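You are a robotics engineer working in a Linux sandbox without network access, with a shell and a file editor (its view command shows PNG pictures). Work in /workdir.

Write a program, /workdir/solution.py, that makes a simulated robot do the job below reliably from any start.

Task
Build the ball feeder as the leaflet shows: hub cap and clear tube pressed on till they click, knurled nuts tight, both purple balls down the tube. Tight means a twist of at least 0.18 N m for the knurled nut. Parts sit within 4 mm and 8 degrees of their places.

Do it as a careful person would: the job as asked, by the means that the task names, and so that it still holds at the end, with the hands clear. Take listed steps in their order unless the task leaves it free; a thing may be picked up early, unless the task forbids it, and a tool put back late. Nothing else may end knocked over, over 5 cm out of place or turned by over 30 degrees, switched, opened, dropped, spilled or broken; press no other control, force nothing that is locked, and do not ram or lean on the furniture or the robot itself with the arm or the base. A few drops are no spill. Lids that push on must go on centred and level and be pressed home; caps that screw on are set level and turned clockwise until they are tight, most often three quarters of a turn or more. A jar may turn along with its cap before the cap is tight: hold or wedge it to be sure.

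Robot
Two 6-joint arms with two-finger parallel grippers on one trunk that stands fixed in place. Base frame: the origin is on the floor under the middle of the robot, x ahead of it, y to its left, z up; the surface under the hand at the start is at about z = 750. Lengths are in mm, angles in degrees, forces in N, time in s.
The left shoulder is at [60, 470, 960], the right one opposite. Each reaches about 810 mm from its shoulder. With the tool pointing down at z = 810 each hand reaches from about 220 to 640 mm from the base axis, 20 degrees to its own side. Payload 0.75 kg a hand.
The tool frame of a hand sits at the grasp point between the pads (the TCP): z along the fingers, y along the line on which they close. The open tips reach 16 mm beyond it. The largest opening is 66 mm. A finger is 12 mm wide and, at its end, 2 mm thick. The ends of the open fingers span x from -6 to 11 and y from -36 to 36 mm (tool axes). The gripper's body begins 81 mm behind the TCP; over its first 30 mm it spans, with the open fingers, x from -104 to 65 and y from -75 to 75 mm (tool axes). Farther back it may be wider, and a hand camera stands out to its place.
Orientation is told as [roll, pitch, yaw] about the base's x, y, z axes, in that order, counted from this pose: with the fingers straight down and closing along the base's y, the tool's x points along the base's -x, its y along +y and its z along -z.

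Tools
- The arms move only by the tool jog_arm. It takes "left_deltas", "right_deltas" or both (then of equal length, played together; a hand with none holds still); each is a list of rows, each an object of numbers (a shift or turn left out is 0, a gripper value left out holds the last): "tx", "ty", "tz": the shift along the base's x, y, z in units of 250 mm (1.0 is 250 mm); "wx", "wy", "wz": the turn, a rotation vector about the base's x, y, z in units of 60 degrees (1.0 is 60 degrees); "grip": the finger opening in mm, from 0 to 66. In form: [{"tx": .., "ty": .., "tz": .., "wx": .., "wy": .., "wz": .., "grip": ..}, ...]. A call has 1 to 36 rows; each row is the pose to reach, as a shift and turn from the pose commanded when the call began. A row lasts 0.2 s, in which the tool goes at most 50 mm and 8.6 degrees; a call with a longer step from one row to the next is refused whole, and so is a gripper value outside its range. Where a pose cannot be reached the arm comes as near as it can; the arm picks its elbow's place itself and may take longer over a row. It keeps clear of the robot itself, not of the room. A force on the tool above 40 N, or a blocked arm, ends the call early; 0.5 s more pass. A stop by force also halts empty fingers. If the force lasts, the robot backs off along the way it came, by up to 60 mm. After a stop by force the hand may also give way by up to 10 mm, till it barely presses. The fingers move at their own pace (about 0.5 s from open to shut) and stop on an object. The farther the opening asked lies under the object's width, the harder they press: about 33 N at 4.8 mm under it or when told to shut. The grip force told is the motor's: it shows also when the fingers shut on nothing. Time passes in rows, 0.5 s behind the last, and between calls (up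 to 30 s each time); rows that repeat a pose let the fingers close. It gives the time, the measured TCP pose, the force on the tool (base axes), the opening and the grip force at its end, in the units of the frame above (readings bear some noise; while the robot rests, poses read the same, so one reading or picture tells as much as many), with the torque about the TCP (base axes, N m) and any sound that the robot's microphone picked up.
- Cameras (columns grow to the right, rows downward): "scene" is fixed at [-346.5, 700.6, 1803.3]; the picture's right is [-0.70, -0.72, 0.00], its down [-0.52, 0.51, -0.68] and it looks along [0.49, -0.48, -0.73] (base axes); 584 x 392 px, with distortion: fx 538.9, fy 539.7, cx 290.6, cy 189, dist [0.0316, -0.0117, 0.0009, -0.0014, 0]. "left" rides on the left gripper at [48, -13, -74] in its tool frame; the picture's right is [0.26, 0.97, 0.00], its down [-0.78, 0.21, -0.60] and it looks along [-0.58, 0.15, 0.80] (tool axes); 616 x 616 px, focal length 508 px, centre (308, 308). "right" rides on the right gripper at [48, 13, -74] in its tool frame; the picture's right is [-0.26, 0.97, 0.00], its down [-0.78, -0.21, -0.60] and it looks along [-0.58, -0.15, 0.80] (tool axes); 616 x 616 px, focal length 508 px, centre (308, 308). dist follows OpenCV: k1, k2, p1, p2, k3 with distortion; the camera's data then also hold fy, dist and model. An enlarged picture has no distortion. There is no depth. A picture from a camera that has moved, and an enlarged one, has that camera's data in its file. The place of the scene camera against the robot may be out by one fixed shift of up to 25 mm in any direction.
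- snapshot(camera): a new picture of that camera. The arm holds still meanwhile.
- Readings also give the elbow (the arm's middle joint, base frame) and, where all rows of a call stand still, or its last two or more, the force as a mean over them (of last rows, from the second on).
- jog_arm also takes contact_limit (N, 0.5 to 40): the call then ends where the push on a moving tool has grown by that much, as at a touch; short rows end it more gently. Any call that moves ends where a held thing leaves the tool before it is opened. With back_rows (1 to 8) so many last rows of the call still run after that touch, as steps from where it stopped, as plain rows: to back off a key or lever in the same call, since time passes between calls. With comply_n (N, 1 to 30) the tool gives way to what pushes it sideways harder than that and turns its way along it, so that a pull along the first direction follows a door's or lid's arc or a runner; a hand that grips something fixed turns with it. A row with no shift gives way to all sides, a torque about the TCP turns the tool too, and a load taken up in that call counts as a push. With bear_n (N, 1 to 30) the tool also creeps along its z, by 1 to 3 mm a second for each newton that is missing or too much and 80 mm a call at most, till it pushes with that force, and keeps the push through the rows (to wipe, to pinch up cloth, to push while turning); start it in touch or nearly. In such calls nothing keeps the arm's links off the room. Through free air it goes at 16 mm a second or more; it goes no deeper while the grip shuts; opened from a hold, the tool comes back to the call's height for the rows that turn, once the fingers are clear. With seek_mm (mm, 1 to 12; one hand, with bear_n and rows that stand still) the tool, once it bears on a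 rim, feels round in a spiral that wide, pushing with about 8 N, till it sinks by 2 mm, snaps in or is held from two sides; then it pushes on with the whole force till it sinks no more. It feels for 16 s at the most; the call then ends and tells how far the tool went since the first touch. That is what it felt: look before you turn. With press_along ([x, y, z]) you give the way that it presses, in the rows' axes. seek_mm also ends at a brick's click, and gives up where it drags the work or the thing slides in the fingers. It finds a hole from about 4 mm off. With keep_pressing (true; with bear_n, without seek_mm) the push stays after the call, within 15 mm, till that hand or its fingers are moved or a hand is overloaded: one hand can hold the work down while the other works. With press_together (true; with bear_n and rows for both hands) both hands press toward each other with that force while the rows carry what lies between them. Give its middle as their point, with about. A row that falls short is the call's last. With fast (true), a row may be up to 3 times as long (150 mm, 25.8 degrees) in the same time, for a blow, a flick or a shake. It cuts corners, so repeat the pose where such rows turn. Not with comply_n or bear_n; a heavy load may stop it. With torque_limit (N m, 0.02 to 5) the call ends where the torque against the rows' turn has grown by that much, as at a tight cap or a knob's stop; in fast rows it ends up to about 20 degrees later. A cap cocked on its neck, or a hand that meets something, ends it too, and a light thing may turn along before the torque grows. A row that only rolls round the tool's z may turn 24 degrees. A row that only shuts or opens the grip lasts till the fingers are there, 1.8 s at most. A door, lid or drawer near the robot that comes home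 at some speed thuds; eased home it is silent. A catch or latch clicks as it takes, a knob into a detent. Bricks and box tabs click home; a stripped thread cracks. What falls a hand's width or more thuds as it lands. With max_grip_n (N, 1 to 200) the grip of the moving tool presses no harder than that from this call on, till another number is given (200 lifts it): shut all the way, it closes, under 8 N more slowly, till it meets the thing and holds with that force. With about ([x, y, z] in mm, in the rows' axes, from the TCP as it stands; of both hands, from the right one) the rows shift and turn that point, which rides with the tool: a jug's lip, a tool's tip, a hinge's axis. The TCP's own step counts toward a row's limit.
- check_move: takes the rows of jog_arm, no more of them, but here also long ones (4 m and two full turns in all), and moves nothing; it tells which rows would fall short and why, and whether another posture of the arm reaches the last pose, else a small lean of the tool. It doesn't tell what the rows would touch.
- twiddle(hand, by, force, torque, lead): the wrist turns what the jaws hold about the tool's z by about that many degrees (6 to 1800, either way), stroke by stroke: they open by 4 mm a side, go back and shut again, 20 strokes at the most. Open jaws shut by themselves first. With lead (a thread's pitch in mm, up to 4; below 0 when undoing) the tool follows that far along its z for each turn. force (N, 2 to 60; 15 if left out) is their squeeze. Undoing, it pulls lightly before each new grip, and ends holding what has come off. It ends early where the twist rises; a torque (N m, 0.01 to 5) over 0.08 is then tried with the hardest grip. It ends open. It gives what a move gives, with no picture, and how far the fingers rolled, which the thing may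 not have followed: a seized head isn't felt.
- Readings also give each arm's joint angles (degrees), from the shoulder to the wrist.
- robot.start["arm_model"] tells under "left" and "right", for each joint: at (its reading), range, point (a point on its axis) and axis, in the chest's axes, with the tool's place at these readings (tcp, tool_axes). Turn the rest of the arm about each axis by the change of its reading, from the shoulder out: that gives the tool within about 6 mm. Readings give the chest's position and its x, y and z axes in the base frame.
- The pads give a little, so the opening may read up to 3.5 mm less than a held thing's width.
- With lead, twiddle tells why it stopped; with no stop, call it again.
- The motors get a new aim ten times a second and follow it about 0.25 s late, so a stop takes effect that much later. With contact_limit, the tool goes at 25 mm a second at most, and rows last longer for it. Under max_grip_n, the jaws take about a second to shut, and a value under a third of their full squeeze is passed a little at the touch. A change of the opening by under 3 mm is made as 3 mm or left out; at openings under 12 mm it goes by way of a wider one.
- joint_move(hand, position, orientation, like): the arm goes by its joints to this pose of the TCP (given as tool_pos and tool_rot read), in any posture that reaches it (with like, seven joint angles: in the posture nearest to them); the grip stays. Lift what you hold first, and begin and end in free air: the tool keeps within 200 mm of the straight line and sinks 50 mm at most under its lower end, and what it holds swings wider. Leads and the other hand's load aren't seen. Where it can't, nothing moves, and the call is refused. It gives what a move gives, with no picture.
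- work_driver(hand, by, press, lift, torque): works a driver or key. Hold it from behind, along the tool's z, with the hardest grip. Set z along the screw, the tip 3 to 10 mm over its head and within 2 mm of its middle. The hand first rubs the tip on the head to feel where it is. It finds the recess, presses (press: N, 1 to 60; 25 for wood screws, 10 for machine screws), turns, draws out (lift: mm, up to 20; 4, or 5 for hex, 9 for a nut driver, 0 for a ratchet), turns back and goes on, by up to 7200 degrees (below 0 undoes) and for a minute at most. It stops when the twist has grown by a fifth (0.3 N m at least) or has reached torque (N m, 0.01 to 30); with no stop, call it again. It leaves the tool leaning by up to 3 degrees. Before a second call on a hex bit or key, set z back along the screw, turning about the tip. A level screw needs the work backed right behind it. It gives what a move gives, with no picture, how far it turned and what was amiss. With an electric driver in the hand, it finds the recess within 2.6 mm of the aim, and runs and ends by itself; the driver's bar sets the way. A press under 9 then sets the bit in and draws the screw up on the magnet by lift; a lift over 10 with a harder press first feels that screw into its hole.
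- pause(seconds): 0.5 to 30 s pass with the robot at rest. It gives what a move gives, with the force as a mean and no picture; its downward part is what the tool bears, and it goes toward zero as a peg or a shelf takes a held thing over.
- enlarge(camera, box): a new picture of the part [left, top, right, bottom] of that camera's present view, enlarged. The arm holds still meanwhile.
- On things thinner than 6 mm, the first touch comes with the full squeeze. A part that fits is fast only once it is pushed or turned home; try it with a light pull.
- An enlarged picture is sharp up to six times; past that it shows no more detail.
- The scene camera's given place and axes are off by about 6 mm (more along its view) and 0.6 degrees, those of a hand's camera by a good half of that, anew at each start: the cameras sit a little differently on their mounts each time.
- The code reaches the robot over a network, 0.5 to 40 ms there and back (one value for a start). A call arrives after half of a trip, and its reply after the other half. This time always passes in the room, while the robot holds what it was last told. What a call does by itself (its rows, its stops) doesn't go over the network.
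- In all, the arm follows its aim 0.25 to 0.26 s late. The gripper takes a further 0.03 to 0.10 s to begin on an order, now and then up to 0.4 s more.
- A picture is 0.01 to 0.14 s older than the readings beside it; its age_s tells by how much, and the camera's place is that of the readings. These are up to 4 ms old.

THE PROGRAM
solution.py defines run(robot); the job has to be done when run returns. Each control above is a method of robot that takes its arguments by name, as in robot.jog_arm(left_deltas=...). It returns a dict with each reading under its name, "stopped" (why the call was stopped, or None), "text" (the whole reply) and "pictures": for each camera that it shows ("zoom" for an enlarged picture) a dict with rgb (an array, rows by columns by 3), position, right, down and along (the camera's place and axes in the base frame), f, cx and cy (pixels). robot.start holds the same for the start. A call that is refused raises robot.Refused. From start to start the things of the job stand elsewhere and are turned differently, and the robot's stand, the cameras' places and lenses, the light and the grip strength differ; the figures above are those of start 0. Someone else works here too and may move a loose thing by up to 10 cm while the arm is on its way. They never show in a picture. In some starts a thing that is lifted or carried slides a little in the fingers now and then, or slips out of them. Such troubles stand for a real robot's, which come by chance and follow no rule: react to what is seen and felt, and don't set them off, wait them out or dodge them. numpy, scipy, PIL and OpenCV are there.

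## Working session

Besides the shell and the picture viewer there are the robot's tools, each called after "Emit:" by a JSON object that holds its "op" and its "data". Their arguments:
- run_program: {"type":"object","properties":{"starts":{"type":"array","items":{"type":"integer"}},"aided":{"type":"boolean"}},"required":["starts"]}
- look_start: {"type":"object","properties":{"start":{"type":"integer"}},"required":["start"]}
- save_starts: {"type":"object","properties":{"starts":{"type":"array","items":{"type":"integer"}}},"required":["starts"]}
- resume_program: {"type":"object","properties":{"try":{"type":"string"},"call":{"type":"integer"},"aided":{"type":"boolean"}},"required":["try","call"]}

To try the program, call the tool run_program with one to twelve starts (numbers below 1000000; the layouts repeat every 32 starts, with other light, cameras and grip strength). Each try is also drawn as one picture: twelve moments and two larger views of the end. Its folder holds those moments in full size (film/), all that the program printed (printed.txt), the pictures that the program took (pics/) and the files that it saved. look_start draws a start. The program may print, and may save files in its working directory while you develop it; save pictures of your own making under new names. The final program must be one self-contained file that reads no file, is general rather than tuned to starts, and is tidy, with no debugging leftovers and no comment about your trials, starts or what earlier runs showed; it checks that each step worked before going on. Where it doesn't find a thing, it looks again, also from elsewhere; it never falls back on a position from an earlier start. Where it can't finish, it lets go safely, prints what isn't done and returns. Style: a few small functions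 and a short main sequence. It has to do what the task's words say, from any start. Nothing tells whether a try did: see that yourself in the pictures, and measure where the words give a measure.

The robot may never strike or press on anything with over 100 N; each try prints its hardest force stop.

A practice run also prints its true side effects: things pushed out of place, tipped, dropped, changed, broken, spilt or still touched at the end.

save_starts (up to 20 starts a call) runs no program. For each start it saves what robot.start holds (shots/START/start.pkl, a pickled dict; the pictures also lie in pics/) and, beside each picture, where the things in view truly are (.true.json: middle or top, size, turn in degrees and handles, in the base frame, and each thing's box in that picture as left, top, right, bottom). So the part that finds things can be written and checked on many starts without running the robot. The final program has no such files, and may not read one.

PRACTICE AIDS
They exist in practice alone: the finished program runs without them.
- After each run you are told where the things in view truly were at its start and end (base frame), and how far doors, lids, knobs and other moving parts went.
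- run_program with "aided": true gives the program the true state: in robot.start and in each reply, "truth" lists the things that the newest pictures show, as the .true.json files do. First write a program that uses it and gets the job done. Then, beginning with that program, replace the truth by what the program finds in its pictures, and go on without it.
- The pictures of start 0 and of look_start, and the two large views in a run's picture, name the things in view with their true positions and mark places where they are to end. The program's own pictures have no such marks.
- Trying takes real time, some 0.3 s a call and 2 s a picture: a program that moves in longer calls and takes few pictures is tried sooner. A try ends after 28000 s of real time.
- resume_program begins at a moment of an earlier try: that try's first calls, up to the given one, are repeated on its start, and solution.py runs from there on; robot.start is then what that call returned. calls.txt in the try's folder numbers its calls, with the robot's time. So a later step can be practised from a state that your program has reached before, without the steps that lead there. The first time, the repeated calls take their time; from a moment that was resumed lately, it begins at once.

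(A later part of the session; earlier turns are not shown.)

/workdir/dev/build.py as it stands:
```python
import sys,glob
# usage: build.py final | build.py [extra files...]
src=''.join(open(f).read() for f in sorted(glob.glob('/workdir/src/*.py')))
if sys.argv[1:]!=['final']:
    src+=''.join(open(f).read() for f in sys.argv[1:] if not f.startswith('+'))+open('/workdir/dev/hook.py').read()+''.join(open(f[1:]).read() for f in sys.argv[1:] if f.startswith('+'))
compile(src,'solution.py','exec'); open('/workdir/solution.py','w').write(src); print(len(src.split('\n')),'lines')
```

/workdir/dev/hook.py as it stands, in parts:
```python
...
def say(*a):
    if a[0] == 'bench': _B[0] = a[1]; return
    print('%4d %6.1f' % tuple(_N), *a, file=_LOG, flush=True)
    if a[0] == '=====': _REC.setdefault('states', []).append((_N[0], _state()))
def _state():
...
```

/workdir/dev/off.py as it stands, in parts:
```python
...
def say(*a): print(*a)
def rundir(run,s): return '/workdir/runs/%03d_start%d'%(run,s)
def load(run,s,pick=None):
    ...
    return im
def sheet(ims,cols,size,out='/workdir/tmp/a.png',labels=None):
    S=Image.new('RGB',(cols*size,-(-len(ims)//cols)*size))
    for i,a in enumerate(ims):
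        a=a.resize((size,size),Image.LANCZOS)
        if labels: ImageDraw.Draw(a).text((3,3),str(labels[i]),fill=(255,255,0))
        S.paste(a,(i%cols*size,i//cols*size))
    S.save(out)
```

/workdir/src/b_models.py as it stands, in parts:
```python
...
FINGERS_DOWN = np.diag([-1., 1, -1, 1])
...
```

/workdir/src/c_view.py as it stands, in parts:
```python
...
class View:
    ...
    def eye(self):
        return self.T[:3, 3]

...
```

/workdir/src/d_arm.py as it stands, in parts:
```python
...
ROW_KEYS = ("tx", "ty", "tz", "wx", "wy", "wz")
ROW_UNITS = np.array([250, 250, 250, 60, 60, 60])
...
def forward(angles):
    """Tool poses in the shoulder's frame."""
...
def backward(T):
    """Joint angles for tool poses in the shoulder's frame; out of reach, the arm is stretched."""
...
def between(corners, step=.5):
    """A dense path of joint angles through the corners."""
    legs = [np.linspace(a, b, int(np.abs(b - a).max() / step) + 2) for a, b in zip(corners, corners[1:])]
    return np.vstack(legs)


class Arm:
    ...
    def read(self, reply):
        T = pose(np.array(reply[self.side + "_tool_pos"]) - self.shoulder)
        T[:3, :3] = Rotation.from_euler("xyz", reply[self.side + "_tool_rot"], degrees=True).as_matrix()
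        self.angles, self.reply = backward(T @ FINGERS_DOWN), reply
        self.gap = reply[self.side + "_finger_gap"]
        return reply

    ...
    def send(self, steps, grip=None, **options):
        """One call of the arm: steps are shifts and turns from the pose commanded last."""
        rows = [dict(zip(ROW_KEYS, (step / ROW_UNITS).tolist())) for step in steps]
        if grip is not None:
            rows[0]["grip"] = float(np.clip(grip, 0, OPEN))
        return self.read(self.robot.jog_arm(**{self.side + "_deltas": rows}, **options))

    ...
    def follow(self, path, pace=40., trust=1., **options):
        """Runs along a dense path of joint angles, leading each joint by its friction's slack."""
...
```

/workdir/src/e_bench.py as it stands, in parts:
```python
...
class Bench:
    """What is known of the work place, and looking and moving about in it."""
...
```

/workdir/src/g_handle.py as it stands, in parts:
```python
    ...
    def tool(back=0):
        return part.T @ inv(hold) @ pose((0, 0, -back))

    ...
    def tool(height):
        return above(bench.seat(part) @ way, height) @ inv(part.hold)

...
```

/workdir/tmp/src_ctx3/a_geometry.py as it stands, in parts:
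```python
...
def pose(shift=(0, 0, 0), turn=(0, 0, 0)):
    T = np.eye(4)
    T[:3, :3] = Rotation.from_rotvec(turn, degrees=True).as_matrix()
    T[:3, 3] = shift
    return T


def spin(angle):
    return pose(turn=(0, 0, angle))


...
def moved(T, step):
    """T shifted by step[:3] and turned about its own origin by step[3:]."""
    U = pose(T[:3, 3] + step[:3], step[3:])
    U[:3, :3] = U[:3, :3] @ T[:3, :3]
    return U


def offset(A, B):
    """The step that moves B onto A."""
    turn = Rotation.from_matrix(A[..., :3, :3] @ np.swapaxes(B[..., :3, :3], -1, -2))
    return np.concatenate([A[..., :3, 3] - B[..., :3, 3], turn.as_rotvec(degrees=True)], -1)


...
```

```bash
cd /workdir && cat > dev/x2.py <<'EOF'
def run(robot):
    bench = Bench(robot); arm = bench.arms[0]
    q0 = np.array([-45, 42, 62, 0, 62, 0.]); arm.follow(between([arm.angles, q0 - (0, 3, 0, 0, 0, 0), q0]))
    say(arm.angles, arm.tool()[:3, 3])
    def step(dq, rows=1):
        a = arm.angles
        arm.send([offset(forward(a + dq * min(1, (k + 1) / rows)), forward(a)) for k in range(rows)])
    for j, s, n in ((4, .07, 14), (3, .06, 10), (0, .04, 10), (2, .12, 14), (1, .15, 14)):
        for sign in (-1, 1):
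            out = []; a0 = arm.angles
            for k in range(n):
                step(np.eye(6)[j] * s * sign); out.append(arm.angles - a0)
            out = np.array(out); say('joint', j + 1, 'step', s * sign, out[:, j], 'others', out[-1])
    for j, s in ((4, .3), (3, .3), (0, .1), (2, .4), (1, .5)):
        step(np.eye(6)[j] * s * 3, 3); out = []
        for k in range(6):
            a0 = arm.angles; step(np.eye(6)[j] * s, 2); a1 = arm.angles; arm.read(robot.pause(seconds=.5)); out.append(((a1 - a0)[j], (arm.angles - a1)[j]))
        say('joint', j + 1, 'steps of', s, np.array(out).T.ravel())
        step(-np.eye(6)[j] * s * 9, 4)
EOF
python3 dev/build.py dev/x2.py
cat > dev/j1.py <<'EOF'
exec(open('/workdir/dev/off.py').read())
rec=pickle.load(open(rundir(int(sys.argv[1]),int(sys.argv[2]))+'/rec.pkl','rb')); lo,hi=int(sys.argv[3]),int(sys.argv[4])
st=pickle.load(open('/workdir/shots/%s/start.pkl'%sys.argv[2],'rb'))
def rd(r,side):
    T=pose(np.array(r[side+'_tool_pos'])-(60,470 if side=='left' else -470,960)); T[:3,:3]=Rotation.from_euler('xyz',r[side+'_tool_rot'],degrees=True).as_matrix(); return T@FINGERS_DOWN
cmd={s:rd(st,s) for s in('left','right')}
for n,name,kw,r in rec['calls']:
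    if name!='jog_arm': continue
    side='left' if 'left_deltas' in kw else 'right'; row=kw[side+'_deltas'][-1]
    cmd[side]=moved(cmd[side],np.array([row[k] for k in ROW_KEYS])*ROW_UNITS)
    if lo<=n<=hi: print(n,side,len(kw[side+'_deltas']),'read',backward(rd(r,side)),'read-cmd',backward(rd(r,side))-backward(cmd[side]),r[side+'_contact_force'])
EOF
python3 dev/j1.py 11 0 170 211; python3 dev/j1.py 11 0 305 314
```

```text
1456 lines
170 left 13 read [ -51.44   37.95   60.86    1.07   80.97 -112.41] read-cmd [-0.36  0.18 -0.19  0.99  0.72 -0.44] [-4.3, 5.3, -0.8]
172 left 5 read [ -51.05   37.37   66.68   -0.48   74.46 -112.33] read-cmd [-0.52  1.62 -0.25  1.29  0.49 -0.79] [4.2, -4.7, -1.4]
174 left 9 read [ -51.06   36.67   67.32   -0.66   74.14 -112.1 ] read-cmd [-0.56 -0.07  0.57  1.15 -0.03 -0.56] [1.9, -1.7, 0.9]
175 left 10 read [ -50.98   37.05   65.44   -0.52   75.35 -112.58] read-cmd [-0.5   0.01 -0.56  1.01  0.67 -0.71] [0.4, -0.6, 1.1]
176 left 10 read [ -50.98   37.01   66.31   -0.58   75.16 -112.25] read-cmd [-0.31 -0.07 -0.27  1.05  0.81 -0.76] [0.3, -0.1, 1.0]
177 left 10 read [ -51.23   37.03   66.97   -0.4    74.32 -112.54] read-cmd [-0.44 -0.11  0.42  1.13  0.18 -0.87] [1.0, -2.0, 0.1]
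178 left 10 read [ -50.92   37.08   66.41   -0.9    74.65 -111.82] read-cmd [-0.5  -0.13  0.38  0.93  0.12 -0.46] [1.1, -1.9, 0.2]
179 left 7 read [ -50.78   37.61   67.94   -0.83   72.4  -111.77] read-cmd [-0.36 -0.5   0.18  1.01  0.5  -0.44] [0.9, -0.9, 1.5]
180 left 8 read [ -50.8    39.63   69.99   -0.85   68.34 -111.82] read-cmd [-0.38 -0.27 -0.03  1.    0.48 -0.55] [0.0, -1.5, 0.8]
181 left 2 read [ -50.78   39.63   70.14   -0.88   68.27 -112.09] read-cmd [-0.36 -0.26  0.12  0.97  0.41 -0.81] [-0.5, 1.1, 0.8]
182 left 11 read [ -50.65   36.14   62.79   -0.88   79.21 -111.81] read-cmd [-0.47  1.4   0.7   1.23  0.03 -0.76] [0.0, -0.7, -1.9]
184 left 12 read [-7.47  6.67 81.3  -1.69 94.14  0.3 ] read-cmd [ 0.3   0.87 -0.46 -0.91  0.2  -0.06] [5.3, -0.6, 0.7]
185 right 13 read [58.92 32.37 76.71 -4.78 71.75 45.54] read-cmd [ 0.02 -0.55  0.82  0.32  0.1  -0.17] [-2.0, -3.3, 0.0]
187 right 12 read [ 53.17  32.27  75.95  -2.36  72.52 -35.33] read-cmd [-0.3   0.83 -0.41  1.09  1.27 -0.54] [0.1, -0.5, -1.0]
189 right 13 read [ 8.65  5.87 83.68 -0.7  90.76  0.44] read-cmd [-0.36  1.18 -1.07  0.78  0.5  -0.62] [3.9, 0.8, 0.2]
190 left 26 read [-62.25  55.4   41.8    2.3   79.89 129.33] read-cmd [-0.05  0.89 -1.7  -0.13  3.08 -0.12] [-3.3, 5.0, 0.2]
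192 left 5 read [-62.05  58.11  44.56   3.23  73.09 128.88] read-cmd [-0.09  1.35 -2.42 -0.41  3.19  0.35] [1.0, -2.0, 0.3]
194 left 3 read [-62.06  59.22  43.85   3.58  72.12 128.27] read-cmd [ 0.15  1.31 -2.35 -0.41  3.67  0.18] [-2.1, 5.8, 0.2]
195 left 6 read [-62.08  60.36  45.28   3.79  69.91 128.31] read-cmd [-0.14  0.98 -2.1  -0.18  3.23 -0.17] [-0.3, 1.7, 1.7]
196 left 10 read [-61.97  61.19  42.88   3.63  71.02 128.78] read-cmd [-0.11  1.56 -3.14 -0.08  4.05  0.21] [-2.6, 5.4, 0.6]
197 left 9 read [-62.    60.45  45.2    3.63  70.04 128.25] read-cmd [-0.11  1.11 -2.1  -0.06  3.46  0.1 ] [-2.9, 6.3, 1.5]
198 left 10 read [-61.99  60.7   44.11   3.5   70.42 128.56] read-cmd [-0.1   1.19 -2.19 -0.13  3.63  0.07] [-3.2, 6.2, 1.0]
199 left 2 read [-61.98  60.64  44.26   3.55  69.91 128.55] read-cmd [-0.09  1.13 -2.05 -0.08  3.12  0.06] [-1.0, 3.1, 0.3]
200 left 8 read [-61.95  58.51  41.36   3.34  75.9  128.91] read-cmd [-0.02  3.46 -2.55 -0.06  3.09 -0.04] [1.5, -0.6, -1.8]
201 left 12 read [-54.48  39.19  60.     6.44  81.44  73.98] read-cmd [ 0.25  2.53 -2.07 -1.03  2.32  0.98] [3.6, -4.4, -0.3]
203 left 8 read [-53.72  39.27  65.87   4.84  74.48  74.16] read-cmd [ 0.31  1.17 -1.56 -0.76  2.3   0.79] [1.6, -2.1, 0.6]
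205 left 10 read [-53.74  39.13  65.84   4.72  74.3   74.18] read-cmd [ 0.28  0.82 -1.25 -0.85  1.9   0.9 ] [1.2, -1.8, 1.3]
206 left 6 read [-53.69  39.36  67.46   4.68  72.    74.19] read-cmd [ 0.32  0.15 -0.98 -1.02  1.83  1.16] [-0.8, -0.3, 2.0]
208 left 4 read [-53.57  39.1   68.42   3.79  71.08  74.11] read-cmd [ 0.4  -0.06 -1.61 -0.55  1.61  0.8 ] [2.7, -1.5, 9.9]
209 left 6 read [-53.09  38.68  69.24   2.18  70.27  74.04] read-cmd [ 0.77 -1.31 -2.52 -0.27  1.69  1.05] [4.8, -6.0, 19.6]
210 left 5 read [-52.7   38.28  70.29   0.41  69.35  73.96] read-cmd [ 0.69 -2.15 -2.9  -0.25  1.49  1.08] [5.9, -6.6, 27.7]
211 left 12 read [-52.64  38.08  70.41   0.37  69.21  73.83] read-cmd [ 0.4   2.17 -0.83 -1.12  2.3   1.08] [1.8, -1.9, -2.6]
305 left 8 read [-37.43  34.43  93.27 -16.24  77.99 -25.82] read-cmd [ 0.37  0.62  1.2  -0.33 -0.38 -0.08] [-0.3, 0.5, -2.7]
306 left 22 read [-29.11  43.83  72.3  -63.17  77.8  112.1 ] read-cmd [ 0.02  0.51 -0.47  0.59  1.59 -1.19] [-2.9, 1.4, 1.0]
308 left 6 read [-29.54  45.16  73.58 -63.56  75.5  115.73] read-cmd [ 0.32  0.63 -1.6   0.78  2.02 -1.14] [0.2, 0.1, 0.9]
310 left 10 read [-29.83  45.42  73.54 -63.85  75.15 115.75] read-cmd [ 0.31  0.32 -0.91  0.43  1.48 -0.81] [1.0, 0.5, 1.7]
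311 left 6 read [-29.71  46.43  73.41 -64.98  74.99 116.85] read-cmd [ 0.42 -0.22 -1.26 -0.28  2.12 -1.36] [-3.8, 3.8, 12.1]
313 left 8 read [-30.44  45.26  73.16 -60.75  73.97 117.8 ] read-cmd [-0.71 -1.65 -2.47 -4.24  2.14 -0.23] [4.7, -8.2, 26.2]
314 left 9 read [-31.73  43.76  72.54 -52.26  72.04 118.01] read-cmd [-1.12 -2.91 -3.5  -8.64  2.15 -1.  ] [-0.7, 0.7, 0.1]
```

Emit:
{"op": "run_program", "data": {"starts": [0,3]}}

```text
start 0: the program ran to its end; ended at 2 s after 1 calls; force stops 0; side effects: none; picture: runs/012_start0/film.png
truly, at the start (base frame, mm): servo middle [247.0, 243.0, 795.0], turned 115.0 degrees; ball chute middle [246.0, 1.0, 771.0], turned 82.0 degrees; shelf plate middle [425.0, -160.0, 767.0], turned -90.0 degrees; pocket wheel middle [386.0, 371.0, 772.0], turned 42.0 degrees; tube bridge middle [340.0, -287.0, 771.0], turned -9.0 degrees; purple ball middle [252.0, 109.0, 766.0], turned -154.0 degrees; purple ball middle [226.0, 319.0, 766.0], turned -16.0 degrees; knurled nut middle [258.0, -81.0, 764.0], turned 32.0 degrees; knurled nut middle [371.0, -153.0, 764.0], turned -88.0 degrees; hub cap middle [358.0, -48.0, 764.0], turned -9.0 degrees; clear tube middle [321.0, 200.0, 770.0], turned 77.0 degrees; feeder base middle [390.0, 60.0, 807.0], turned -90.0 degrees; green work board middle [340.0, 60.0, 757.0], turned -90.0 degrees; ball feeder leaflet middle [572.0, 30.0, 883.0], turned -90.0 degrees; craft stick middle [495.0, -350.0, 751.0], turned -78.0 degrees; green ball middle [539.0, -437.0, 769.0], turned 90.0 degrees
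truly, at the end (base frame, mm): servo middle [247.0, 243.0, 795.0], turned 115.0 degrees; ball chute middle [246.0, 1.0, 771.0], turned 82.0 degrees; shelf plate middle [425.0, -160.0, 767.0], turned -90.0 degrees; pocket wheel middle [386.0, 371.0, 772.0], turned 42.0 degrees; tube bridge middle [340.0, -287.0, 771.0], turned -9.0 degrees; purple ball middle [252.0, 109.0, 766.0], turned -154.0 degrees; purple ball middle [226.0, 319.0, 766.0], turned -16.0 degrees; knurled nut middle [258.0, -81.0, 764.0], turned 32.0 degrees; knurled nut middle [371.0, -153.0, 764.0], turned -88.0 degrees; hub cap middle [358.0, -48.0, 764.0], turned -9.0 degrees; clear tube middle [321.0, 200.0, 770.0], turned 77.0 degrees; ball feeder leaflet middle [572.0, 30.0, 883.0], turned -90.0 degrees; feeder base middle [390.0, 60.0, 807.0], turned -90.0 degrees; green work board middle [340.0, 60.0, 757.0], turned -90.0 degrees; right arrow key middle [696.0, 352.0, 854.0], slid to -0.0 (shut 0.0, open 2.0); carrying handle middle [627.0, 392.0, 793.0], turned to 0.0 degrees (shut 0.0, open 90.0)
truly, parts that move: right arrow key slides from 0 (shut) to 2 (open) mm: -0 at the start, -0 to -0 on the way, -0 at the end; carrying handle turns from 0 (shut) to 90 (open) degrees: 0 at the start, 0 to 0 on the way, 0 at the end
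Traceback (most recent call last):
  File "solution.py", line 1452, in run
    try: _run(_Spy(robot))
         ~~~~^^^^^^^^^^^^^
  File "solution.py", line 1401, in run
    say(arm.angles, arm.tool()[:3, 3])
    ~~~^^^^^^^^^^^^^^^^^^^^^^^^^^^^^^^
  File "solution.py", line 1425, in say
    if a[0] == 'bench': _B[0] = a[1]; return
       ^^^^^^^^^^^^^^^
ValueError: The truth value of an array with more than one element is ambiguous. Use a.any() or a.all()

start 3: the program ran to its end; ended at 2 s after 1 calls; force stops 0; side effects: none; picture: runs/012_start3/film.png
truly, at the start (base frame, mm): servo middle [510.0, 155.0, 795.0], turned -90.0 degrees; ball chute middle [336.0, 0.0, 771.0], turned -151.0 degrees; shelf plate middle [525.0, -210.0, 767.0], turned -90.0 degrees; pocket wheel middle [490.0, 308.0, 772.0], turned 151.0 degrees; tube bridge middle [438.0, -251.0, 774.0], turned 81.0 degrees; purple ball middle [455.0, 145.0, 766.0], turned -133.0 degrees; purple ball middle [319.0, 178.0, 766.0], turned -139.0 degrees; knurled nut middle [322.0, -134.0, 764.0], turned -13.0 degrees; knurled nut middle [331.0, -240.0, 764.0], turned 7.0 degrees; hub cap middle [459.0, 204.0, 764.0], turned 43.0 degrees; clear tube middle [367.0, 93.0, 770.0], turned -7.0 degrees; green work board middle [440.0, 10.0, 757.0], turned -90.0 degrees; feeder base middle [490.0, 10.0, 807.0], turned -90.0 degrees; ball feeder leaflet middle [672.0, -20.0, 883.0], turned -90.0 degrees; craft stick middle [595.0, -400.0, 751.0], turned -78.0 degrees
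truly, at the end (base frame, mm): servo middle [510.0, 155.0, 795.0], turned -90.0 degrees; ball chute middle [336.0, 0.0, 771.0], turned -151.0 degrees; shelf plate middle [525.0, -210.0, 767.0], turned -90.0 degrees; pocket wheel middle [490.0, 308.0, 772.0], turned 151.0 degrees; tube bridge middle [438.0, -251.0, 774.0], turned 81.0 degrees; purple ball middle [455.0, 145.0, 766.0], turned -133.0 degrees; purple ball middle [319.0, 178.0, 766.0], turned -139.0 degrees; knurled nut middle [322.0, -134.0, 764.0], turned -13.0 degrees; knurled nut middle [331.0, -240.0, 764.0], turned 7.0 degrees; hub cap middle [459.0, 204.0, 764.0], turned 43.0 degrees; clear tube middle [367.0, 93.0, 770.0], turned -7.0 degrees; feeder base middle [490.0, 10.0, 807.0], turned -90.0 degrees; green work board middle [440.0, 10.0, 757.0], turned -90.0 degrees; ball feeder leaflet middle [672.0, -20.0, 883.0], turned -90.0 degrees; carrying handle middle [727.0, 342.0, 793.0], turned to 0.0 degrees (shut 0.0, open 90.0); craft stick middle [595.0, -400.0, 751.0], turned -78.0 degrees
truly, parts that move: carrying handle turns from 0 (shut) to 90 (open) degrees: 0 at the start, 0 to 0 on the way, 0 at the end
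Traceback (most recent call last):
  File "solution.py", line 1452, in run
    try: _run(_Spy(robot))
         ~~~~^^^^^^^^^^^^^
  File "solution.py", line 1401, in run
    say(arm.angles, arm.tool()[:3, 3])
    ~~~^^^^^^^^^^^^^^^^^^^^^^^^^^^^^^^
  File "solution.py", line 1425, in say
    if a[0] == 'bench': _B[0] = a[1]; return
       ^^^^^^^^^^^^^^^
ValueError: The truth value of an array with more than one element is ambiguous. Use a.any() or a.all()
```

```bash
cd /workdir && sed -i "s/if a\[0\] == 'bench'/if str(a[0]) == 'bench'/; s/if a\[0\] == '====='/if str(a[0]) == '====='/" dev/hook.py && python3 dev/build.py dev/x2.py
```

```text
1456 lines
```

Emit:
{"op": "run_program", "data": {"starts": [0,3]}}

```text
start 0: the program ran to its end; ended at 163 s after 195 calls; force stops 0; side effects: none; picture: runs/013_start0/film.png
truly, at the start (base frame, mm): servo middle [247.0, 243.0, 795.0], turned 115.0 degrees; ball chute middle [246.0, 1.0, 771.0], turned 82.0 degrees; shelf plate middle [425.0, -160.0, 767.0], turned -90.0 degrees; pocket wheel middle [386.0, 371.0, 772.0], turned 42.0 degrees; tube bridge middle [340.0, -287.0, 771.0], turned -9.0 degrees; purple ball middle [252.0, 109.0, 766.0], turned -154.0 degrees; purple ball middle [226.0, 319.0, 766.0], turned -16.0 degrees; knurled nut middle [258.0, -81.0, 764.0], turned 32.0 degrees; knurled nut middle [371.0, -153.0, 764.0], turned -88.0 degrees; hub cap middle [358.0, -48.0, 764.0], turned -9.0 degrees; clear tube middle [321.0, 200.0, 770.0], turned 77.0 degrees; feeder base middle [390.0, 60.0, 807.0], turned -90.0 degrees; green work board middle [340.0, 60.0, 757.0], turned -90.0 degrees; ball feeder leaflet middle [572.0, 30.0, 883.0], turned -90.0 degrees; craft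 stick middle [495.0, -350.0, 751.0], turned -78.0 degrees; green ball middle [539.0, -437.0, 769.0], turned 90.0 degrees
truly, at the end (base frame, mm): servo middle [247.0, 243.0, 795.0], turned 115.0 degrees; ball chute middle [246.0, 1.0, 771.0], turned 82.0 degrees; shelf plate middle [425.0, -160.0, 767.0], turned -90.0 degrees; pocket wheel middle [386.0, 371.0, 772.0], turned 42.0 degrees; tube bridge middle [340.0, -287.0, 771.0], turned -9.0 degrees; purple ball middle [252.0, 109.0, 766.0], turned -154.0 degrees; purple ball middle [226.0, 319.0, 766.0], turned -16.0 degrees; knurled nut middle [258.0, -81.0, 764.0], turned 32.0 degrees; knurled nut middle [371.0, -153.0, 764.0], turned -88.0 degrees; hub cap middle [358.0, -48.0, 764.0], turned -9.0 degrees; clear tube middle [321.0, 200.0, 770.0], turned 77.0 degrees; ball feeder leaflet middle [572.0, 30.0, 883.0], turned -90.0 degrees; feeder base middle [390.0, 60.0, 807.0], turned -90.0 degrees; green work board middle [340.0, 60.0, 757.0], turned -90.0 degrees; right arrow key middle [696.0, 352.0, 854.0], slid to -0.0 (shut 0.0, open 2.0); carrying handle middle [627.0, 392.0, 793.0], turned to 0.0 degrees (shut 0.0, open 90.0)
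truly, parts that move: right arrow key slides from 0 (shut) to 2 (open) mm: -0 at the start, -0 to -0 on the way, -0 at the end; carrying handle turns from 0 (shut) to 90 (open) degrees: 0 at the start, 0 to 0 on the way, 0 at the end; down arrow key slides from 0 (shut) to 2 (open) mm: -0 at the start, -0 to -0 on the way, -0 at the end

start 3: the program ran to its end; ended at 161 s after 195 calls; force stops 0; side effects: none; picture: runs/013_start3/film.png
truly, at the start (base frame, mm): servo middle [510.0, 155.0, 795.0], turned -90.0 degrees; ball chute middle [336.0, 0.0, 771.0], turned -151.0 degrees; shelf plate middle [525.0, -210.0, 767.0], turned -90.0 degrees; pocket wheel middle [490.0, 308.0, 772.0], turned 151.0 degrees; tube bridge middle [438.0, -251.0, 774.0], turned 81.0 degrees; purple ball middle [455.0, 145.0, 766.0], turned -133.0 degrees; purple ball middle [319.0, 178.0, 766.0], turned -139.0 degrees; knurled nut middle [322.0, -134.0, 764.0], turned -13.0 degrees; knurled nut middle [331.0, -240.0, 764.0], turned 7.0 degrees; hub cap middle [459.0, 204.0, 764.0], turned 43.0 degrees; clear tube middle [367.0, 93.0, 770.0], turned -7.0 degrees; green work board middle [440.0, 10.0, 757.0], turned -90.0 degrees; feeder base middle [490.0, 10.0, 807.0], turned -90.0 degrees; ball feeder leaflet middle [672.0, -20.0, 883.0], turned -90.0 degrees; craft stick middle [595.0, -400.0, 751.0], turned -78.0 degrees
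truly, at the end (base frame, mm): servo middle [510.0, 155.0, 795.0], turned -90.0 degrees; ball chute middle [336.0, 0.0, 771.0], turned -151.0 degrees; shelf plate middle [525.0, -210.0, 767.0], turned -90.0 degrees; pocket wheel middle [490.0, 308.0, 772.0], turned 151.0 degrees; tube bridge middle [438.0, -251.0, 774.0], turned 81.0 degrees; purple ball middle [455.0, 145.0, 766.0], turned -133.0 degrees; purple ball middle [319.0, 178.0, 766.0], turned -139.0 degrees; knurled nut middle [322.0, -134.0, 764.0], turned -13.0 degrees; knurled nut middle [331.0, -240.0, 764.0], turned 7.0 degrees; hub cap middle [459.0, 204.0, 764.0], turned 43.0 degrees; clear tube middle [367.0, 93.0, 770.0], turned -7.0 degrees; feeder base middle [490.0, 10.0, 807.0], turned -90.0 degrees; green work board middle [440.0, 10.0, 757.0], turned -90.0 degrees; ball feeder leaflet middle [672.0, -20.0, 883.0], turned -90.0 degrees; carrying handle middle [727.0, 342.0, 793.0], turned to 0.0 degrees (shut 0.0, open 90.0); right arrow key middle [796.0, 302.0, 854.0], slid to -0.0 (shut 0.0, open 2.0)
truly, parts that move: carrying handle turns from 0 (shut) to 90 (open) degrees: 0 at the start, 0 to 0 on the way, 0 at the end; right arrow key slides from 0 (shut) to 2 (open) mm: -0 at the start, -0 to -0 on the way, -0 at the end
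```

```bash
cd /workdir && cat runs/013_start0/log.txt runs/013_start3/log.txt | cut -c12-
```

```text
 [-44.6   42.22  62.59  -1.26  62.1    1.08] [  1.   99.3 113.7]
 joint 5 step -0.07 [ 0.03 -0.04  0.02  0.04  0.04 -0.28 -0.3  -0.41 -0.39 -0.39 -0.38 -0.35 -0.27 -0.43] others [-0.01  0.33 -0.81 -0.01 -0.43  0.  ]
 joint 5 step 0.07 [ 0.    0.03  0.04 -0.16 -0.21 -0.4  -0.4  -0.29 -0.36 -0.47 -0.49 -0.5   0.03  0.07] others [ 0.04  0.13  0.7  -0.    0.07  0.04]
 joint 4 step -0.06 [-0.    0.    0.    0.    0.   -0.31 -0.43 -0.43 -0.43 -0.43] others [ 0.01 -0.07  0.11 -0.43 -0.13  0.12]
 joint 4 step 0.06 [ 0.    0.   -0.   -0.   -0.   -0.   -0.02 -0.03  0.49  0.49] others [ 0.09 -0.04  0.05  0.49 -0.01  0.05]
 joint 1 step -0.04 [ 0.   -0.   -0.04 -0.05 -0.11 -0.15 -0.19 -0.2  -0.35 -0.35] others [-0.35  0.08 -0.14  0.12  0.06 -0.49]
 joint 1 step 0.04 [-0.01 -0.01 -0.01 -0.01  0.    0.    0.    0.03  0.04  0.07] others [ 0.07 -0.02  0.03 -0.02 -0.01  0.07]
 joint 3 step -0.12 [-0.08 -0.23 -0.69 -0.7  -0.65 -0.66 -0.57 -1.06 -0.97 -1.06 -0.95 -1.56 -1.71 -1.74] others [ 0.09  0.04 -1.74  0.07 -0.1   0.05]
 joint 3 step 0.12 [ 0.06  0.06 -0.03  0.5   0.62  0.54  0.57  0.99  1.18  1.2   1.13  1.13  1.13  1.42] others [0.03 0.06 1.42 0.01 0.03 0.03]
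 joint 2 step -0.15 [-0.02 -0.04 -0.03 -0.03 -0.05 -0.04 -0.06 -0.07 -0.07 -0.2  -0.21 -0.18 -0.21 -0.67] others [ 0.   -0.67 -0.25 -0.01  0.02  0.  ]
 joint 2 step 0.15 [-0.08 -0.05 -0.05 -0.02 -0.06 -0.1  -0.09 -0.1  -0.1  -0.13 -0.1  -0.04  0.04  0.04] others [0.02 0.04 0.4  0.   0.16 0.02]
 joint 5 steps of 0.3 [ 0.91  0.02  0.81  0.04  0.51  0.   -0.03 -0.06  0.03 -0.06  0.03  0.15]
 joint 4 steps of 0.3 [-0.   0.4  0.4  0.4  0.   0.4 -0.   0.  -0.  -0.  -0.   0. ]
 joint 1 steps of 0.1 [0.14 0.01 0.13 0.09 0.01 0.1  0.02 0.01 0.01 0.01 0.01 0.01]
 joint 3 steps of 0.4 [ 0.7   0.14  0.17  0.43  0.65  0.22  0.13  0.03  0.17 -0.08  0.07  0.14]
 joint 2 steps of 0.5 [ 0.7   0.4   0.26  0.99  0.38  0.44  0.1   0.08 -0.01  0.04  0.02  0.01]
 cpu 0.47688845699999993
 [-44.55  42.44  62.07  -1.07  62.2    1.13] [  3.   98.8 114.4]
 joint 5 step -0.07 [ 0.03  0.07  0.11 -0.05 -0.04 -0.05 -0.02  0.11  0.03 -0.11 -0.69 -0.72 -0.58 -0.65] others [-0.02  0.28 -0.63  0.01 -0.65 -0.11]
 joint 5 step 0.07 [ 0.01  0.03  0.03  0.04 -0.06 -0.09 -0.13  0.01 -0.02 -0.19 -0.2   0.32  0.33  0.29] others [-0.04  0.11  0.4   0.02  0.29 -0.05]
 joint 4 step -0.06 [ 0.   -0.    0.    0.    0.   -0.   -0.58 -0.58 -0.58 -0.58] others [ 0.04 -0.02  0.13 -0.58  0.    0.31]
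 joint 4 step 0.06 [ 0.    0.    0.   -0.   -0.   -0.01 -0.01  0.2   0.29  0.28] others [ 0.06 -0.05 -0.09  0.28  0.54  0.11]
 joint 1 step -0.04 [-0.01 -0.01 -0.02 -0.02 -0.02 -0.03 -0.18 -0.18 -0.19 -0.3 ] others [-0.3   0.12 -0.3   0.13  0.17 -0.55]
 joint 1 step 0.04 [ 0.   -0.   -0.01 -0.01  0.   -0.02 -0.02 -0.02  0.04  0.04] others [ 0.04  0.05 -0.1   0.08  0.05  0.1 ]
 joint 3 step -0.12 [ 0.04  0.06  0.06 -0.07 -0.03 -0.19 -0.32 -0.34 -0.39 -0.51 -0.79 -0.93 -0.85 -1.28] others [ 0.18  0.02 -1.28  0.19 -0.24 -0.01]
 joint 3 step 0.12 [0.12 0.02 0.18 0.14 0.48 0.55 0.43 0.69 0.74 0.83 1.13 1.15 1.58 1.57] others [-0.02  0.04  1.57  0.02 -0.11 -0.03]
 joint 2 step -0.15 [ 0.01 -0.01  0.02 -0.06 -0.07 -0.03 -0.06 -0.13 -0.09 -0.14 -0.16 -0.55 -0.57 -0.55] others [ 0.08 -0.55 -0.4  -0.39  0.06  0.35]
 joint 2 step 0.15 [-0.05 -0.04 -0.1  -0.06 -0.1  -0.13 -0.13 -0.16 -0.15 -0.19 -0.19 -0.17 -0.18 -0.18] others [ 0.02 -0.18  0.67  0.21 -0.3  -0.46]
 joint 5 steps of 0.3 [ 0.54 -0.    0.45 -0.    0.6   0.   -0.01  0.15  0.   -0.06 -0.   -0.03]
 joint 4 steps of 0.3 [ 0.41  0.2  -0.03  0.29  0.51  0.    0.12  0.12  0.03  0.   -0.03 -0.  ]
 joint 1 steps of 0.1 [0.1  0.1  0.15 0.02 0.18 0.04 0.01 0.01 0.   0.01 0.   0.02]
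 joint 3 steps of 0.4 [ 0.55  0.32  0.37  0.41  0.44 -0.22  0.07  0.    0.07  0.1   0.09  0.04]
 joint 2 steps of 0.5 [ 0.43  0.53  0.36  0.48  0.59  0.34 -0.01  0.06  0.07  0.01 -0.    0.07]
 cpu 0.48957091900000005
```

```bash
cd /workdir && python3 dev/j1.py 13 0 1 30 | cut -c1-130; python3 - <<'EOF'
import pickle
rec=pickle.load(open('/workdir/runs/013_start0/rec.pkl','rb'))
for n,name,kw,r in rec['calls'][1:4]: print(kw); print(r['text']); print({k:v for k,v in r.items() if k!='text'})
EOF
```

```text
1 left 9 read [-44.6   42.22  62.59  -1.26  62.1    1.08] read-cmd [ 0.28 -0.38  0.94 -1.16  0.3   0.98] [-4.5, 4.5, 0.0]
2 left 1 read [-44.6   42.25  62.53  -1.26  62.13   1.08] read-cmd [ 0.28 -0.35  0.88 -1.16  0.4   0.98] [-3.0, 2.6, 0.8]
3 left 1 read [-44.6   42.31  62.44  -1.26  62.07   1.08] read-cmd [ 0.28 -0.29  0.79 -1.16  0.41  0.99] [-4.3, 3.6, 0.7]
4 left 1 read [-44.62  42.35  62.34  -1.26  62.12   1.06] read-cmd [ 0.26 -0.25  0.69 -1.16  0.53  0.96] [-3.8, 4.0, 0.4]
5 left 1 read [-44.62  42.39  62.28  -1.26  62.15   1.06] read-cmd [ 0.26 -0.22  0.63 -1.16  0.63  0.96] [-2.9, 3.5, 0.3]
6 left 1 read [-44.6   42.47  62.    -1.26  62.15   1.08] read-cmd [ 0.28 -0.13  0.35 -1.17  0.7   0.99] [-3.9, 2.2, 0.2]
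7 left 1 read [-44.6   42.47  62.02  -1.27  61.82   1.09] read-cmd [ 0.28 -0.13  0.37 -1.18  0.44  1.  ] [-0.7, 0.7, 1.2]
8 left 1 read [-44.6   42.48  62.03  -1.27  61.81   1.09] read-cmd [ 0.28 -0.13  0.38 -1.18  0.5   1.  ] [-0.8, 1.9, 0.6]
9 left 1 read [-44.59  42.49  62.03  -1.27  61.7    1.1 ] read-cmd [ 0.29 -0.12  0.38 -1.18  0.46  1.01] [-0.7, 1.4, 0.9]
10 left 1 read [-44.6   42.5   62.    -1.27  61.71   1.09] read-cmd [ 0.28 -0.1   0.35 -1.18  0.54  1.01] [-2.1, 1.4, 0.4]
11 left 1 read [-44.6   42.5   62.    -1.27  61.71   1.09] read-cmd [ 0.28 -0.1   0.35 -1.18  0.61  1.01] [-2.8, 2.5, 0.3]
12 left 1 read [-44.59  42.52  61.97  -1.27  61.72   1.1 ] read-cmd [ 0.29 -0.09  0.32 -1.19  0.7   1.02] [-2.4, 2.3, -0.7]
13 left 1 read [-44.59  42.55  61.91  -1.27  61.75   1.1 ] read-cmd [ 0.29 -0.05  0.26 -1.19  0.8   1.02] [-2.5, 2.3, -0.6]
14 left 1 read [-44.6   42.6   61.69  -1.27  61.83   1.08] read-cmd [ 0.28 -0.01  0.04 -1.18  0.94  1.  ] [-4.7, 3.9, -0.5]
15 left 1 read [-44.6   42.55  61.78  -1.27  61.68   1.09] read-cmd [ 0.28 -0.05  0.13 -1.19  0.86  1.01] [-2.7, 3.5, 0.6]
16 left 1 read [-44.6   42.55  61.78  -1.27  61.68   1.09] read-cmd [ 0.28 -0.05  0.13 -1.19  0.79  1.01] [-2.0, 2.4, 0.2]
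17 left 1 read [-44.64  42.59  61.72  -1.15  61.7    0.99] read-cmd [ 0.24 -0.02  0.07 -1.06  0.75  0.91] [-2.4, 3.1, 0.3]
18 left 1 read [-44.63  42.6   61.69  -1.15  61.72   1.  ] read-cmd [ 0.25 -0.    0.04 -1.06  0.69  0.92] [-2.9, 1.9, 1.8]
19 left 1 read [-44.6   42.64  61.66  -1.16  61.51   1.04] read-cmd [ 0.28  0.03  0.01 -1.08  0.42  0.96] [-0.2, -0.2, 1.3]
20 left 1 read [-44.6   42.63  61.71  -1.16  61.47   1.04] read-cmd [ 0.28  0.03  0.06 -1.07  0.3   0.95] [0.2, -1.0, 1.0]
21 left 1 read [-44.62  42.64  62.    -1.16  61.28   1.02] read-cmd [ 0.26  0.03  0.35 -1.07  0.04  0.94] [1.1, -2.3, 1.7]
22 left 1 read [-44.61  42.66  61.98  -1.16  61.28   1.03] read-cmd [ 0.27  0.06  0.33 -1.07 -0.03  0.95] [0.9, -0.4, 0.6]
23 left 1 read [-44.61  42.67  61.95  -1.16  61.39   1.03] read-cmd [ 0.27  0.07  0.3  -1.07  0.01  0.94] [-1.3, 1.7, -1.3]
24 left 1 read [-44.6   42.65  62.14  -1.16  61.32   1.04] read-cmd [ 0.28  0.05  0.49 -1.07 -0.13  0.95] [2.8, -2.1, 0.1]
25 left 1 read [-44.62  42.66  62.44  -1.13  61.21   0.91] read-cmd [ 0.26  0.06  0.8  -1.04 -0.31  0.82] [2.8, -2.9, 0.3]
26 left 1 read [-44.6   42.64  62.58  -1.13  61.19   0.93] read-cmd [ 0.28  0.04  0.93 -1.04 -0.4   0.84] [3.1, -2.2, 0.5]
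27 left 1 read [-44.57  42.65  62.59  -1.26  61.18   1.03] read-cmd [ 0.31  0.04  0.94 -1.16 -0.48  0.93] [2.0, -3.0, 0.6]
28 left 1 read [-44.57  42.66  62.55  -1.27  61.71   1.12] read-cmd [ 0.31  0.06  0.9  -1.18 -0.02  1.03] [-3.3, 2.7, -0.8]
29 left 1 read [-44.57  42.69  62.48  -1.27  61.75   1.12] read-cmd [ 0.31  0.08  0.83 -1.17 -0.05  1.02] [-3.3, 3.2, 0.8]
30 left 1 read [-44.56  42.7   62.44  -1.27  61.78   1.13] read-cmd [ 0.32  0.09  0.79 -1.12 -0.02  1.03] [-3.5, 2.6, -1.1]
{'left_deltas': [{'tx': 0.0006848611170955792, 'ty': -0.0006611131560432568, 'tz': 0.00022175381580746034, 'wx': -0.000814242908997119, 'wy': -0.000835166842825296, 'wz': 2.481815674669443e-05}]}
time_s: 3.1
left_tool_pos: [471.1, 59.2, 870.7]
left_tool_rot: [-1.0, -13.1, -45.1]
left_contact_force: [-3.0, 2.6, 0.8]
left_ft_torque: [0.05, 0.06, 0.03]
left_finger_gap: 66.0
left_grasp_force: 0.0
left_joint angles: [44.6, 42.3, 0.0, 62.5, 1.2, 62.2, -1.1]
left_elbow: [235.0, 297.2, 1142.2]
right_tool_pos: [326.3, -134.8, 1022.5]
right_tool_rot: [-0.8, 0.5, 0.2]
right_contact_force: [-1.0, -1.8, -0.2]
right_ft_torque: [0.06, -0.05, 0.01]
right_finger_gap: 66.0
right_grasp_force: 0.0
right_joint angles: [51.6, 14.3, 0.0, 78.3, -0.1, 88.4, 51.3]
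right_elbow: [142.2, -366.9, 1236.3]
left joints allow a turn about the tool's z of: [170.0, -170.0]
chest position: [-0.1, -0.0, 960.0]
chest axes: [[1.0, 0.0, 0.0], [0.0, 1.0, 0.0], [0.0, 0.0, 1.0]]
{'stopped': None, 'time_s': 3.1, 'left_tool_pos': [471.1, 59.2, 870.7], 'left_tool_rot': [-1.0, -13.1, -45.1], 'left_contact_force': [-3.0, 2.6, 0.8], 'left_ft_torque': [0.05, 0.06, 0.03], 'left_finger_gap': 66.0, 'left_grasp_force': 0.0, 'left_joint angles': [44.6, 42.3, 0.0, 62.5, 1.2, 62.2, -1.1], 'left_elbow': [235.0, 297.2, 1142.2], 'right_tool_pos': [326.3, -134.8, 1022.5], 'right_tool_rot': [-0.8, 0.5, 0.2], 'right_contact_force': [-1.0, -1.8, -0.2], 'right_ft_torque': [0.06, -0.05, 0.01], 'right_finger_gap': 66.0, 'right_grasp_force': 0.0, 'right_joint angles': [51.6, 14.3, 0.0, 78.3, -0.1, 88.4, 51.3], 'right_elbow': [142.2, -366.9, 1236.3], "left joints allow a turn about the tool's z of": [170.0, -170.0], 'chest position': [-0.1, -0.0, 960.0], 'chest axes': [[1.0, 0.0, 0.0], [0.0, 1.0, 0.0], [0.0, 0.0, 1.0]]}
{'left_deltas': [{'tx': 0.0006848514911916936, 'ty': -0.0006611230291716766, 'tz': 0.00022175410918111993, 'wx': -0.0008142544462596124, 'wy': -0.0008351557051568203, 'wz': 2.4814431297120946e-05}]}
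time_s: 3.9
left_tool_pos: [471.5, 58.8, 870.7]
left_tool_rot: [-1.0, -13.2, -45.1]
left_contact_force: [-4.3, 3.6, 0.7]
left_ft_torque: [0.0, 0.06, -0.01]
left_finger_gap: 66.0
left_grasp_force: 0.1
left_joint angles: [44.6, 42.4, 0.0, 62.4, 1.2, 62.1, -1.1]
left_elbow: [235.0, 296.9, 1140.9]
right_tool_pos: [326.3, -134.8, 1022.6]
right_tool_rot: [-0.8, 0.5, 0.2]
right_contact_force: [0.0, -0.1, -0.2]
right_ft_torque: [0.1, -0.03, 0.03]
right_finger_gap: 66.0
right_grasp_force: 0.1
right_joint angles: [51.6, 14.3, 0.0, 78.3, -0.1, 88.4, 51.3]
right_elbow: [142.2, -366.9, 1236.3]
left joints allow a turn about the tool's z of: [170.0, -170.0]
chest position: [-0.1, -0.0, 960.0]
chest axes: [[1.0, 0.0, 0.0], [0.0, 1.0, 0.0], [0.0, 0.0, 1.0]]
{'stopped': None, 'time_s': 3.9, 'left_tool_pos': [471.5, 58.8, 870.7], 'left_tool_rot': [-1.0, -13.2, -45.1], 'left_contact_force': [-4.3, 3.6, 0.7], 'left_ft_torque': [0.0, 0.06, -0.01], 'left_finger_gap': 66.0, 'left_grasp_force': 0.1, 'left_joint angles': [44.6, 42.4, 0.0, 62.4, 1.2, 62.1, -1.1], 'left_elbow': [235.0, 296.9, 1140.9], 'right_tool_pos': [326.3, -134.8, 1022.6], 'right_tool_rot': [-0.8, 0.5, 0.2], 'right_contact_force': [0.0, -0.1, -0.2], 'right_ft_torque': [0.1, -0.03, 0.03], 'right_finger_gap': 66.0, 'right_grasp_force': 0.1, 'right_joint angles': [51.6, 14.3, 0.0, 78.3, -0.1, 88.4, 51.3], 'right_elbow': [142.2, -366.9, 1236.3], "left joints allow a turn about the tool's z of": [170.0, -170.0], 'chest position': [-0.1, -0.0, 960.0], 'chest axes': [[1.0, 0.0, 0.0], [0.0, 1.0, 0.0], [0.0, 0.0, 1.0]]}
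{'left_deltas': [{'tx': 0.000684598800406775, 'ty': -0.0006608257708071505, 'tz': 0.00022341417311270105, 'wx': -0.0008142592426728775, 'wy': -0.000835149907616724, 'wz': 2.4852135548054743e-05}]}
time_s: 4.6
left_tool_pos: [471.5, 58.5, 870.8]
left_tool_rot: [-1.0, -13.2, -45.1]
left_contact_force: [-3.8, 4.0, 0.4]
left_ft_torque: [0.02, 0.02, 0.01]
left_finger_gap: 66.0
left_grasp_force: 0.1
left_joint angles: [44.6, 42.4, 0.0, 62.3, 1.2, 62.1, -1.1]
left_elbow: [235.0, 296.9, 1140.9]
right_tool_pos: [326.3, -134.8, 1022.6]
right_tool_rot: [-0.8, 0.5, 0.2]
right_contact_force: [-0.9, -0.7, -0.3]
right_ft_torque: [0.08, -0.05, -0.01]
right_finger_gap: 66.0
right_grasp_force: 0.0
right_joint angles: [51.6, 14.3, 0.0, 78.2, -0.1, 88.4, 51.3]
right_elbow: [142.2, -366.9, 1236.3]
left joints allow a turn about the tool's z of: [170.0, -170.0]
chest position: [-0.1, -0.0, 960.0]
chest axes: [[1.0, 0.0, 0.0], [0.0, 1.0, 0.0], [0.0, 0.0, 1.0]]
{'stopped': None, 'time_s': 4.6, 'left_tool_pos': [471.5, 58.5, 870.8], 'left_tool_rot': [-1.0, -13.2, -45.1], 'left_contact_force': [-3.8, 4.0, 0.4], 'left_ft_torque': [0.02, 0.02, 0.01], 'left_finger_gap': 66.0, 'left_grasp_force': 0.1, 'left_joint angles': [44.6, 42.4, 0.0, 62.3, 1.2, 62.1, -1.1], 'left_elbow': [235.0, 296.9, 1140.9], 'right_tool_pos': [326.3, -134.8, 1022.6], 'right_tool_rot': [-0.8, 0.5, 0.2], 'right_contact_force': [-0.9, -0.7, -0.3], 'right_ft_torque': [0.08, -0.05, -0.01], 'right_finger_gap': 66.0, 'right_grasp_force': 0.0, 'right_joint angles': [51.6, 14.3, 0.0, 78.2, -0.1, 88.4, 51.3], 'right_elbow': [142.2, -366.9, 1236.3], "left joints allow a turn about the tool's z of": [170.0, -170.0], 'chest position': [-0.1, -0.0, 960.0], 'chest axes': [[1.0, 0.0, 0.0], [0.0, 1.0, 0.0], [0.0, 0.0, 1.0]]}
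```

```bash
cd /workdir && cat > dev/j2.py <<'EOF'
exec(open('/workdir/dev/off.py').read())
import matplotlib; matplotlib.use('Agg'); import matplotlib.pyplot as plt
def rd(r,side):
    T=pose(np.array(r[side+'_tool_pos'])-(60,470 if side=='left' else -470,960)); T[:3,:3]=Rotation.from_euler('xyz',r[side+'_tool_rot'],degrees=True).as_matrix(); return T@FINGERS_DOWN
fig,ax=plt.subplots(8,2,figsize=(15,13))
for c,s in enumerate((0,3)):
    rec=pickle.load(open(rundir(13,s)+'/rec.pkl','rb')); side='left'; cmd=rd(rec['calls'][0][3],side); C=[];R=[]
    for n,name,kw,r in rec['calls'][1:125]:
        row=kw[side+'_deltas'][-1]; cmd=moved(cmd,np.array([row[k] for k in ROW_KEYS])*ROW_UNITS); C.append(cmd); R.append(rd(r,side))
    C=np.array(C);R=np.array(R); Z=spin(44.6)[:3,:3]
    for k in range(3): ax[k,c].plot((C[:,:3,3]@Z.T)[:,k]); ax[k,c].plot((R[:,:3,3]@Z.T)[:,k],'.-'); ax[k,c].set_ylabel(['radial','tang','z'][k])
    for k in range(5): ax[k+3,c].plot(backward(C)[:,k]); ax[k+3,c].plot(backward(R)[:,k],'.-'); ax[k+3,c].set_ylabel('j%d'%(k+1))
plt.tight_layout(); plt.savefig('tmp/a.png',dpi=80)
EOF
python3 dev/j2.py
```

```text
Traceback (most recent call last):
  File "/workdir/dev/j2.py", line 2, in <module>
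    import matplotlib; matplotlib.use('Agg'); import matplotlib.pyplot as plt
    ^^^^^^^^^^^^^^^^^
ModuleNotFoundError: No module named 'matplotlib'
```

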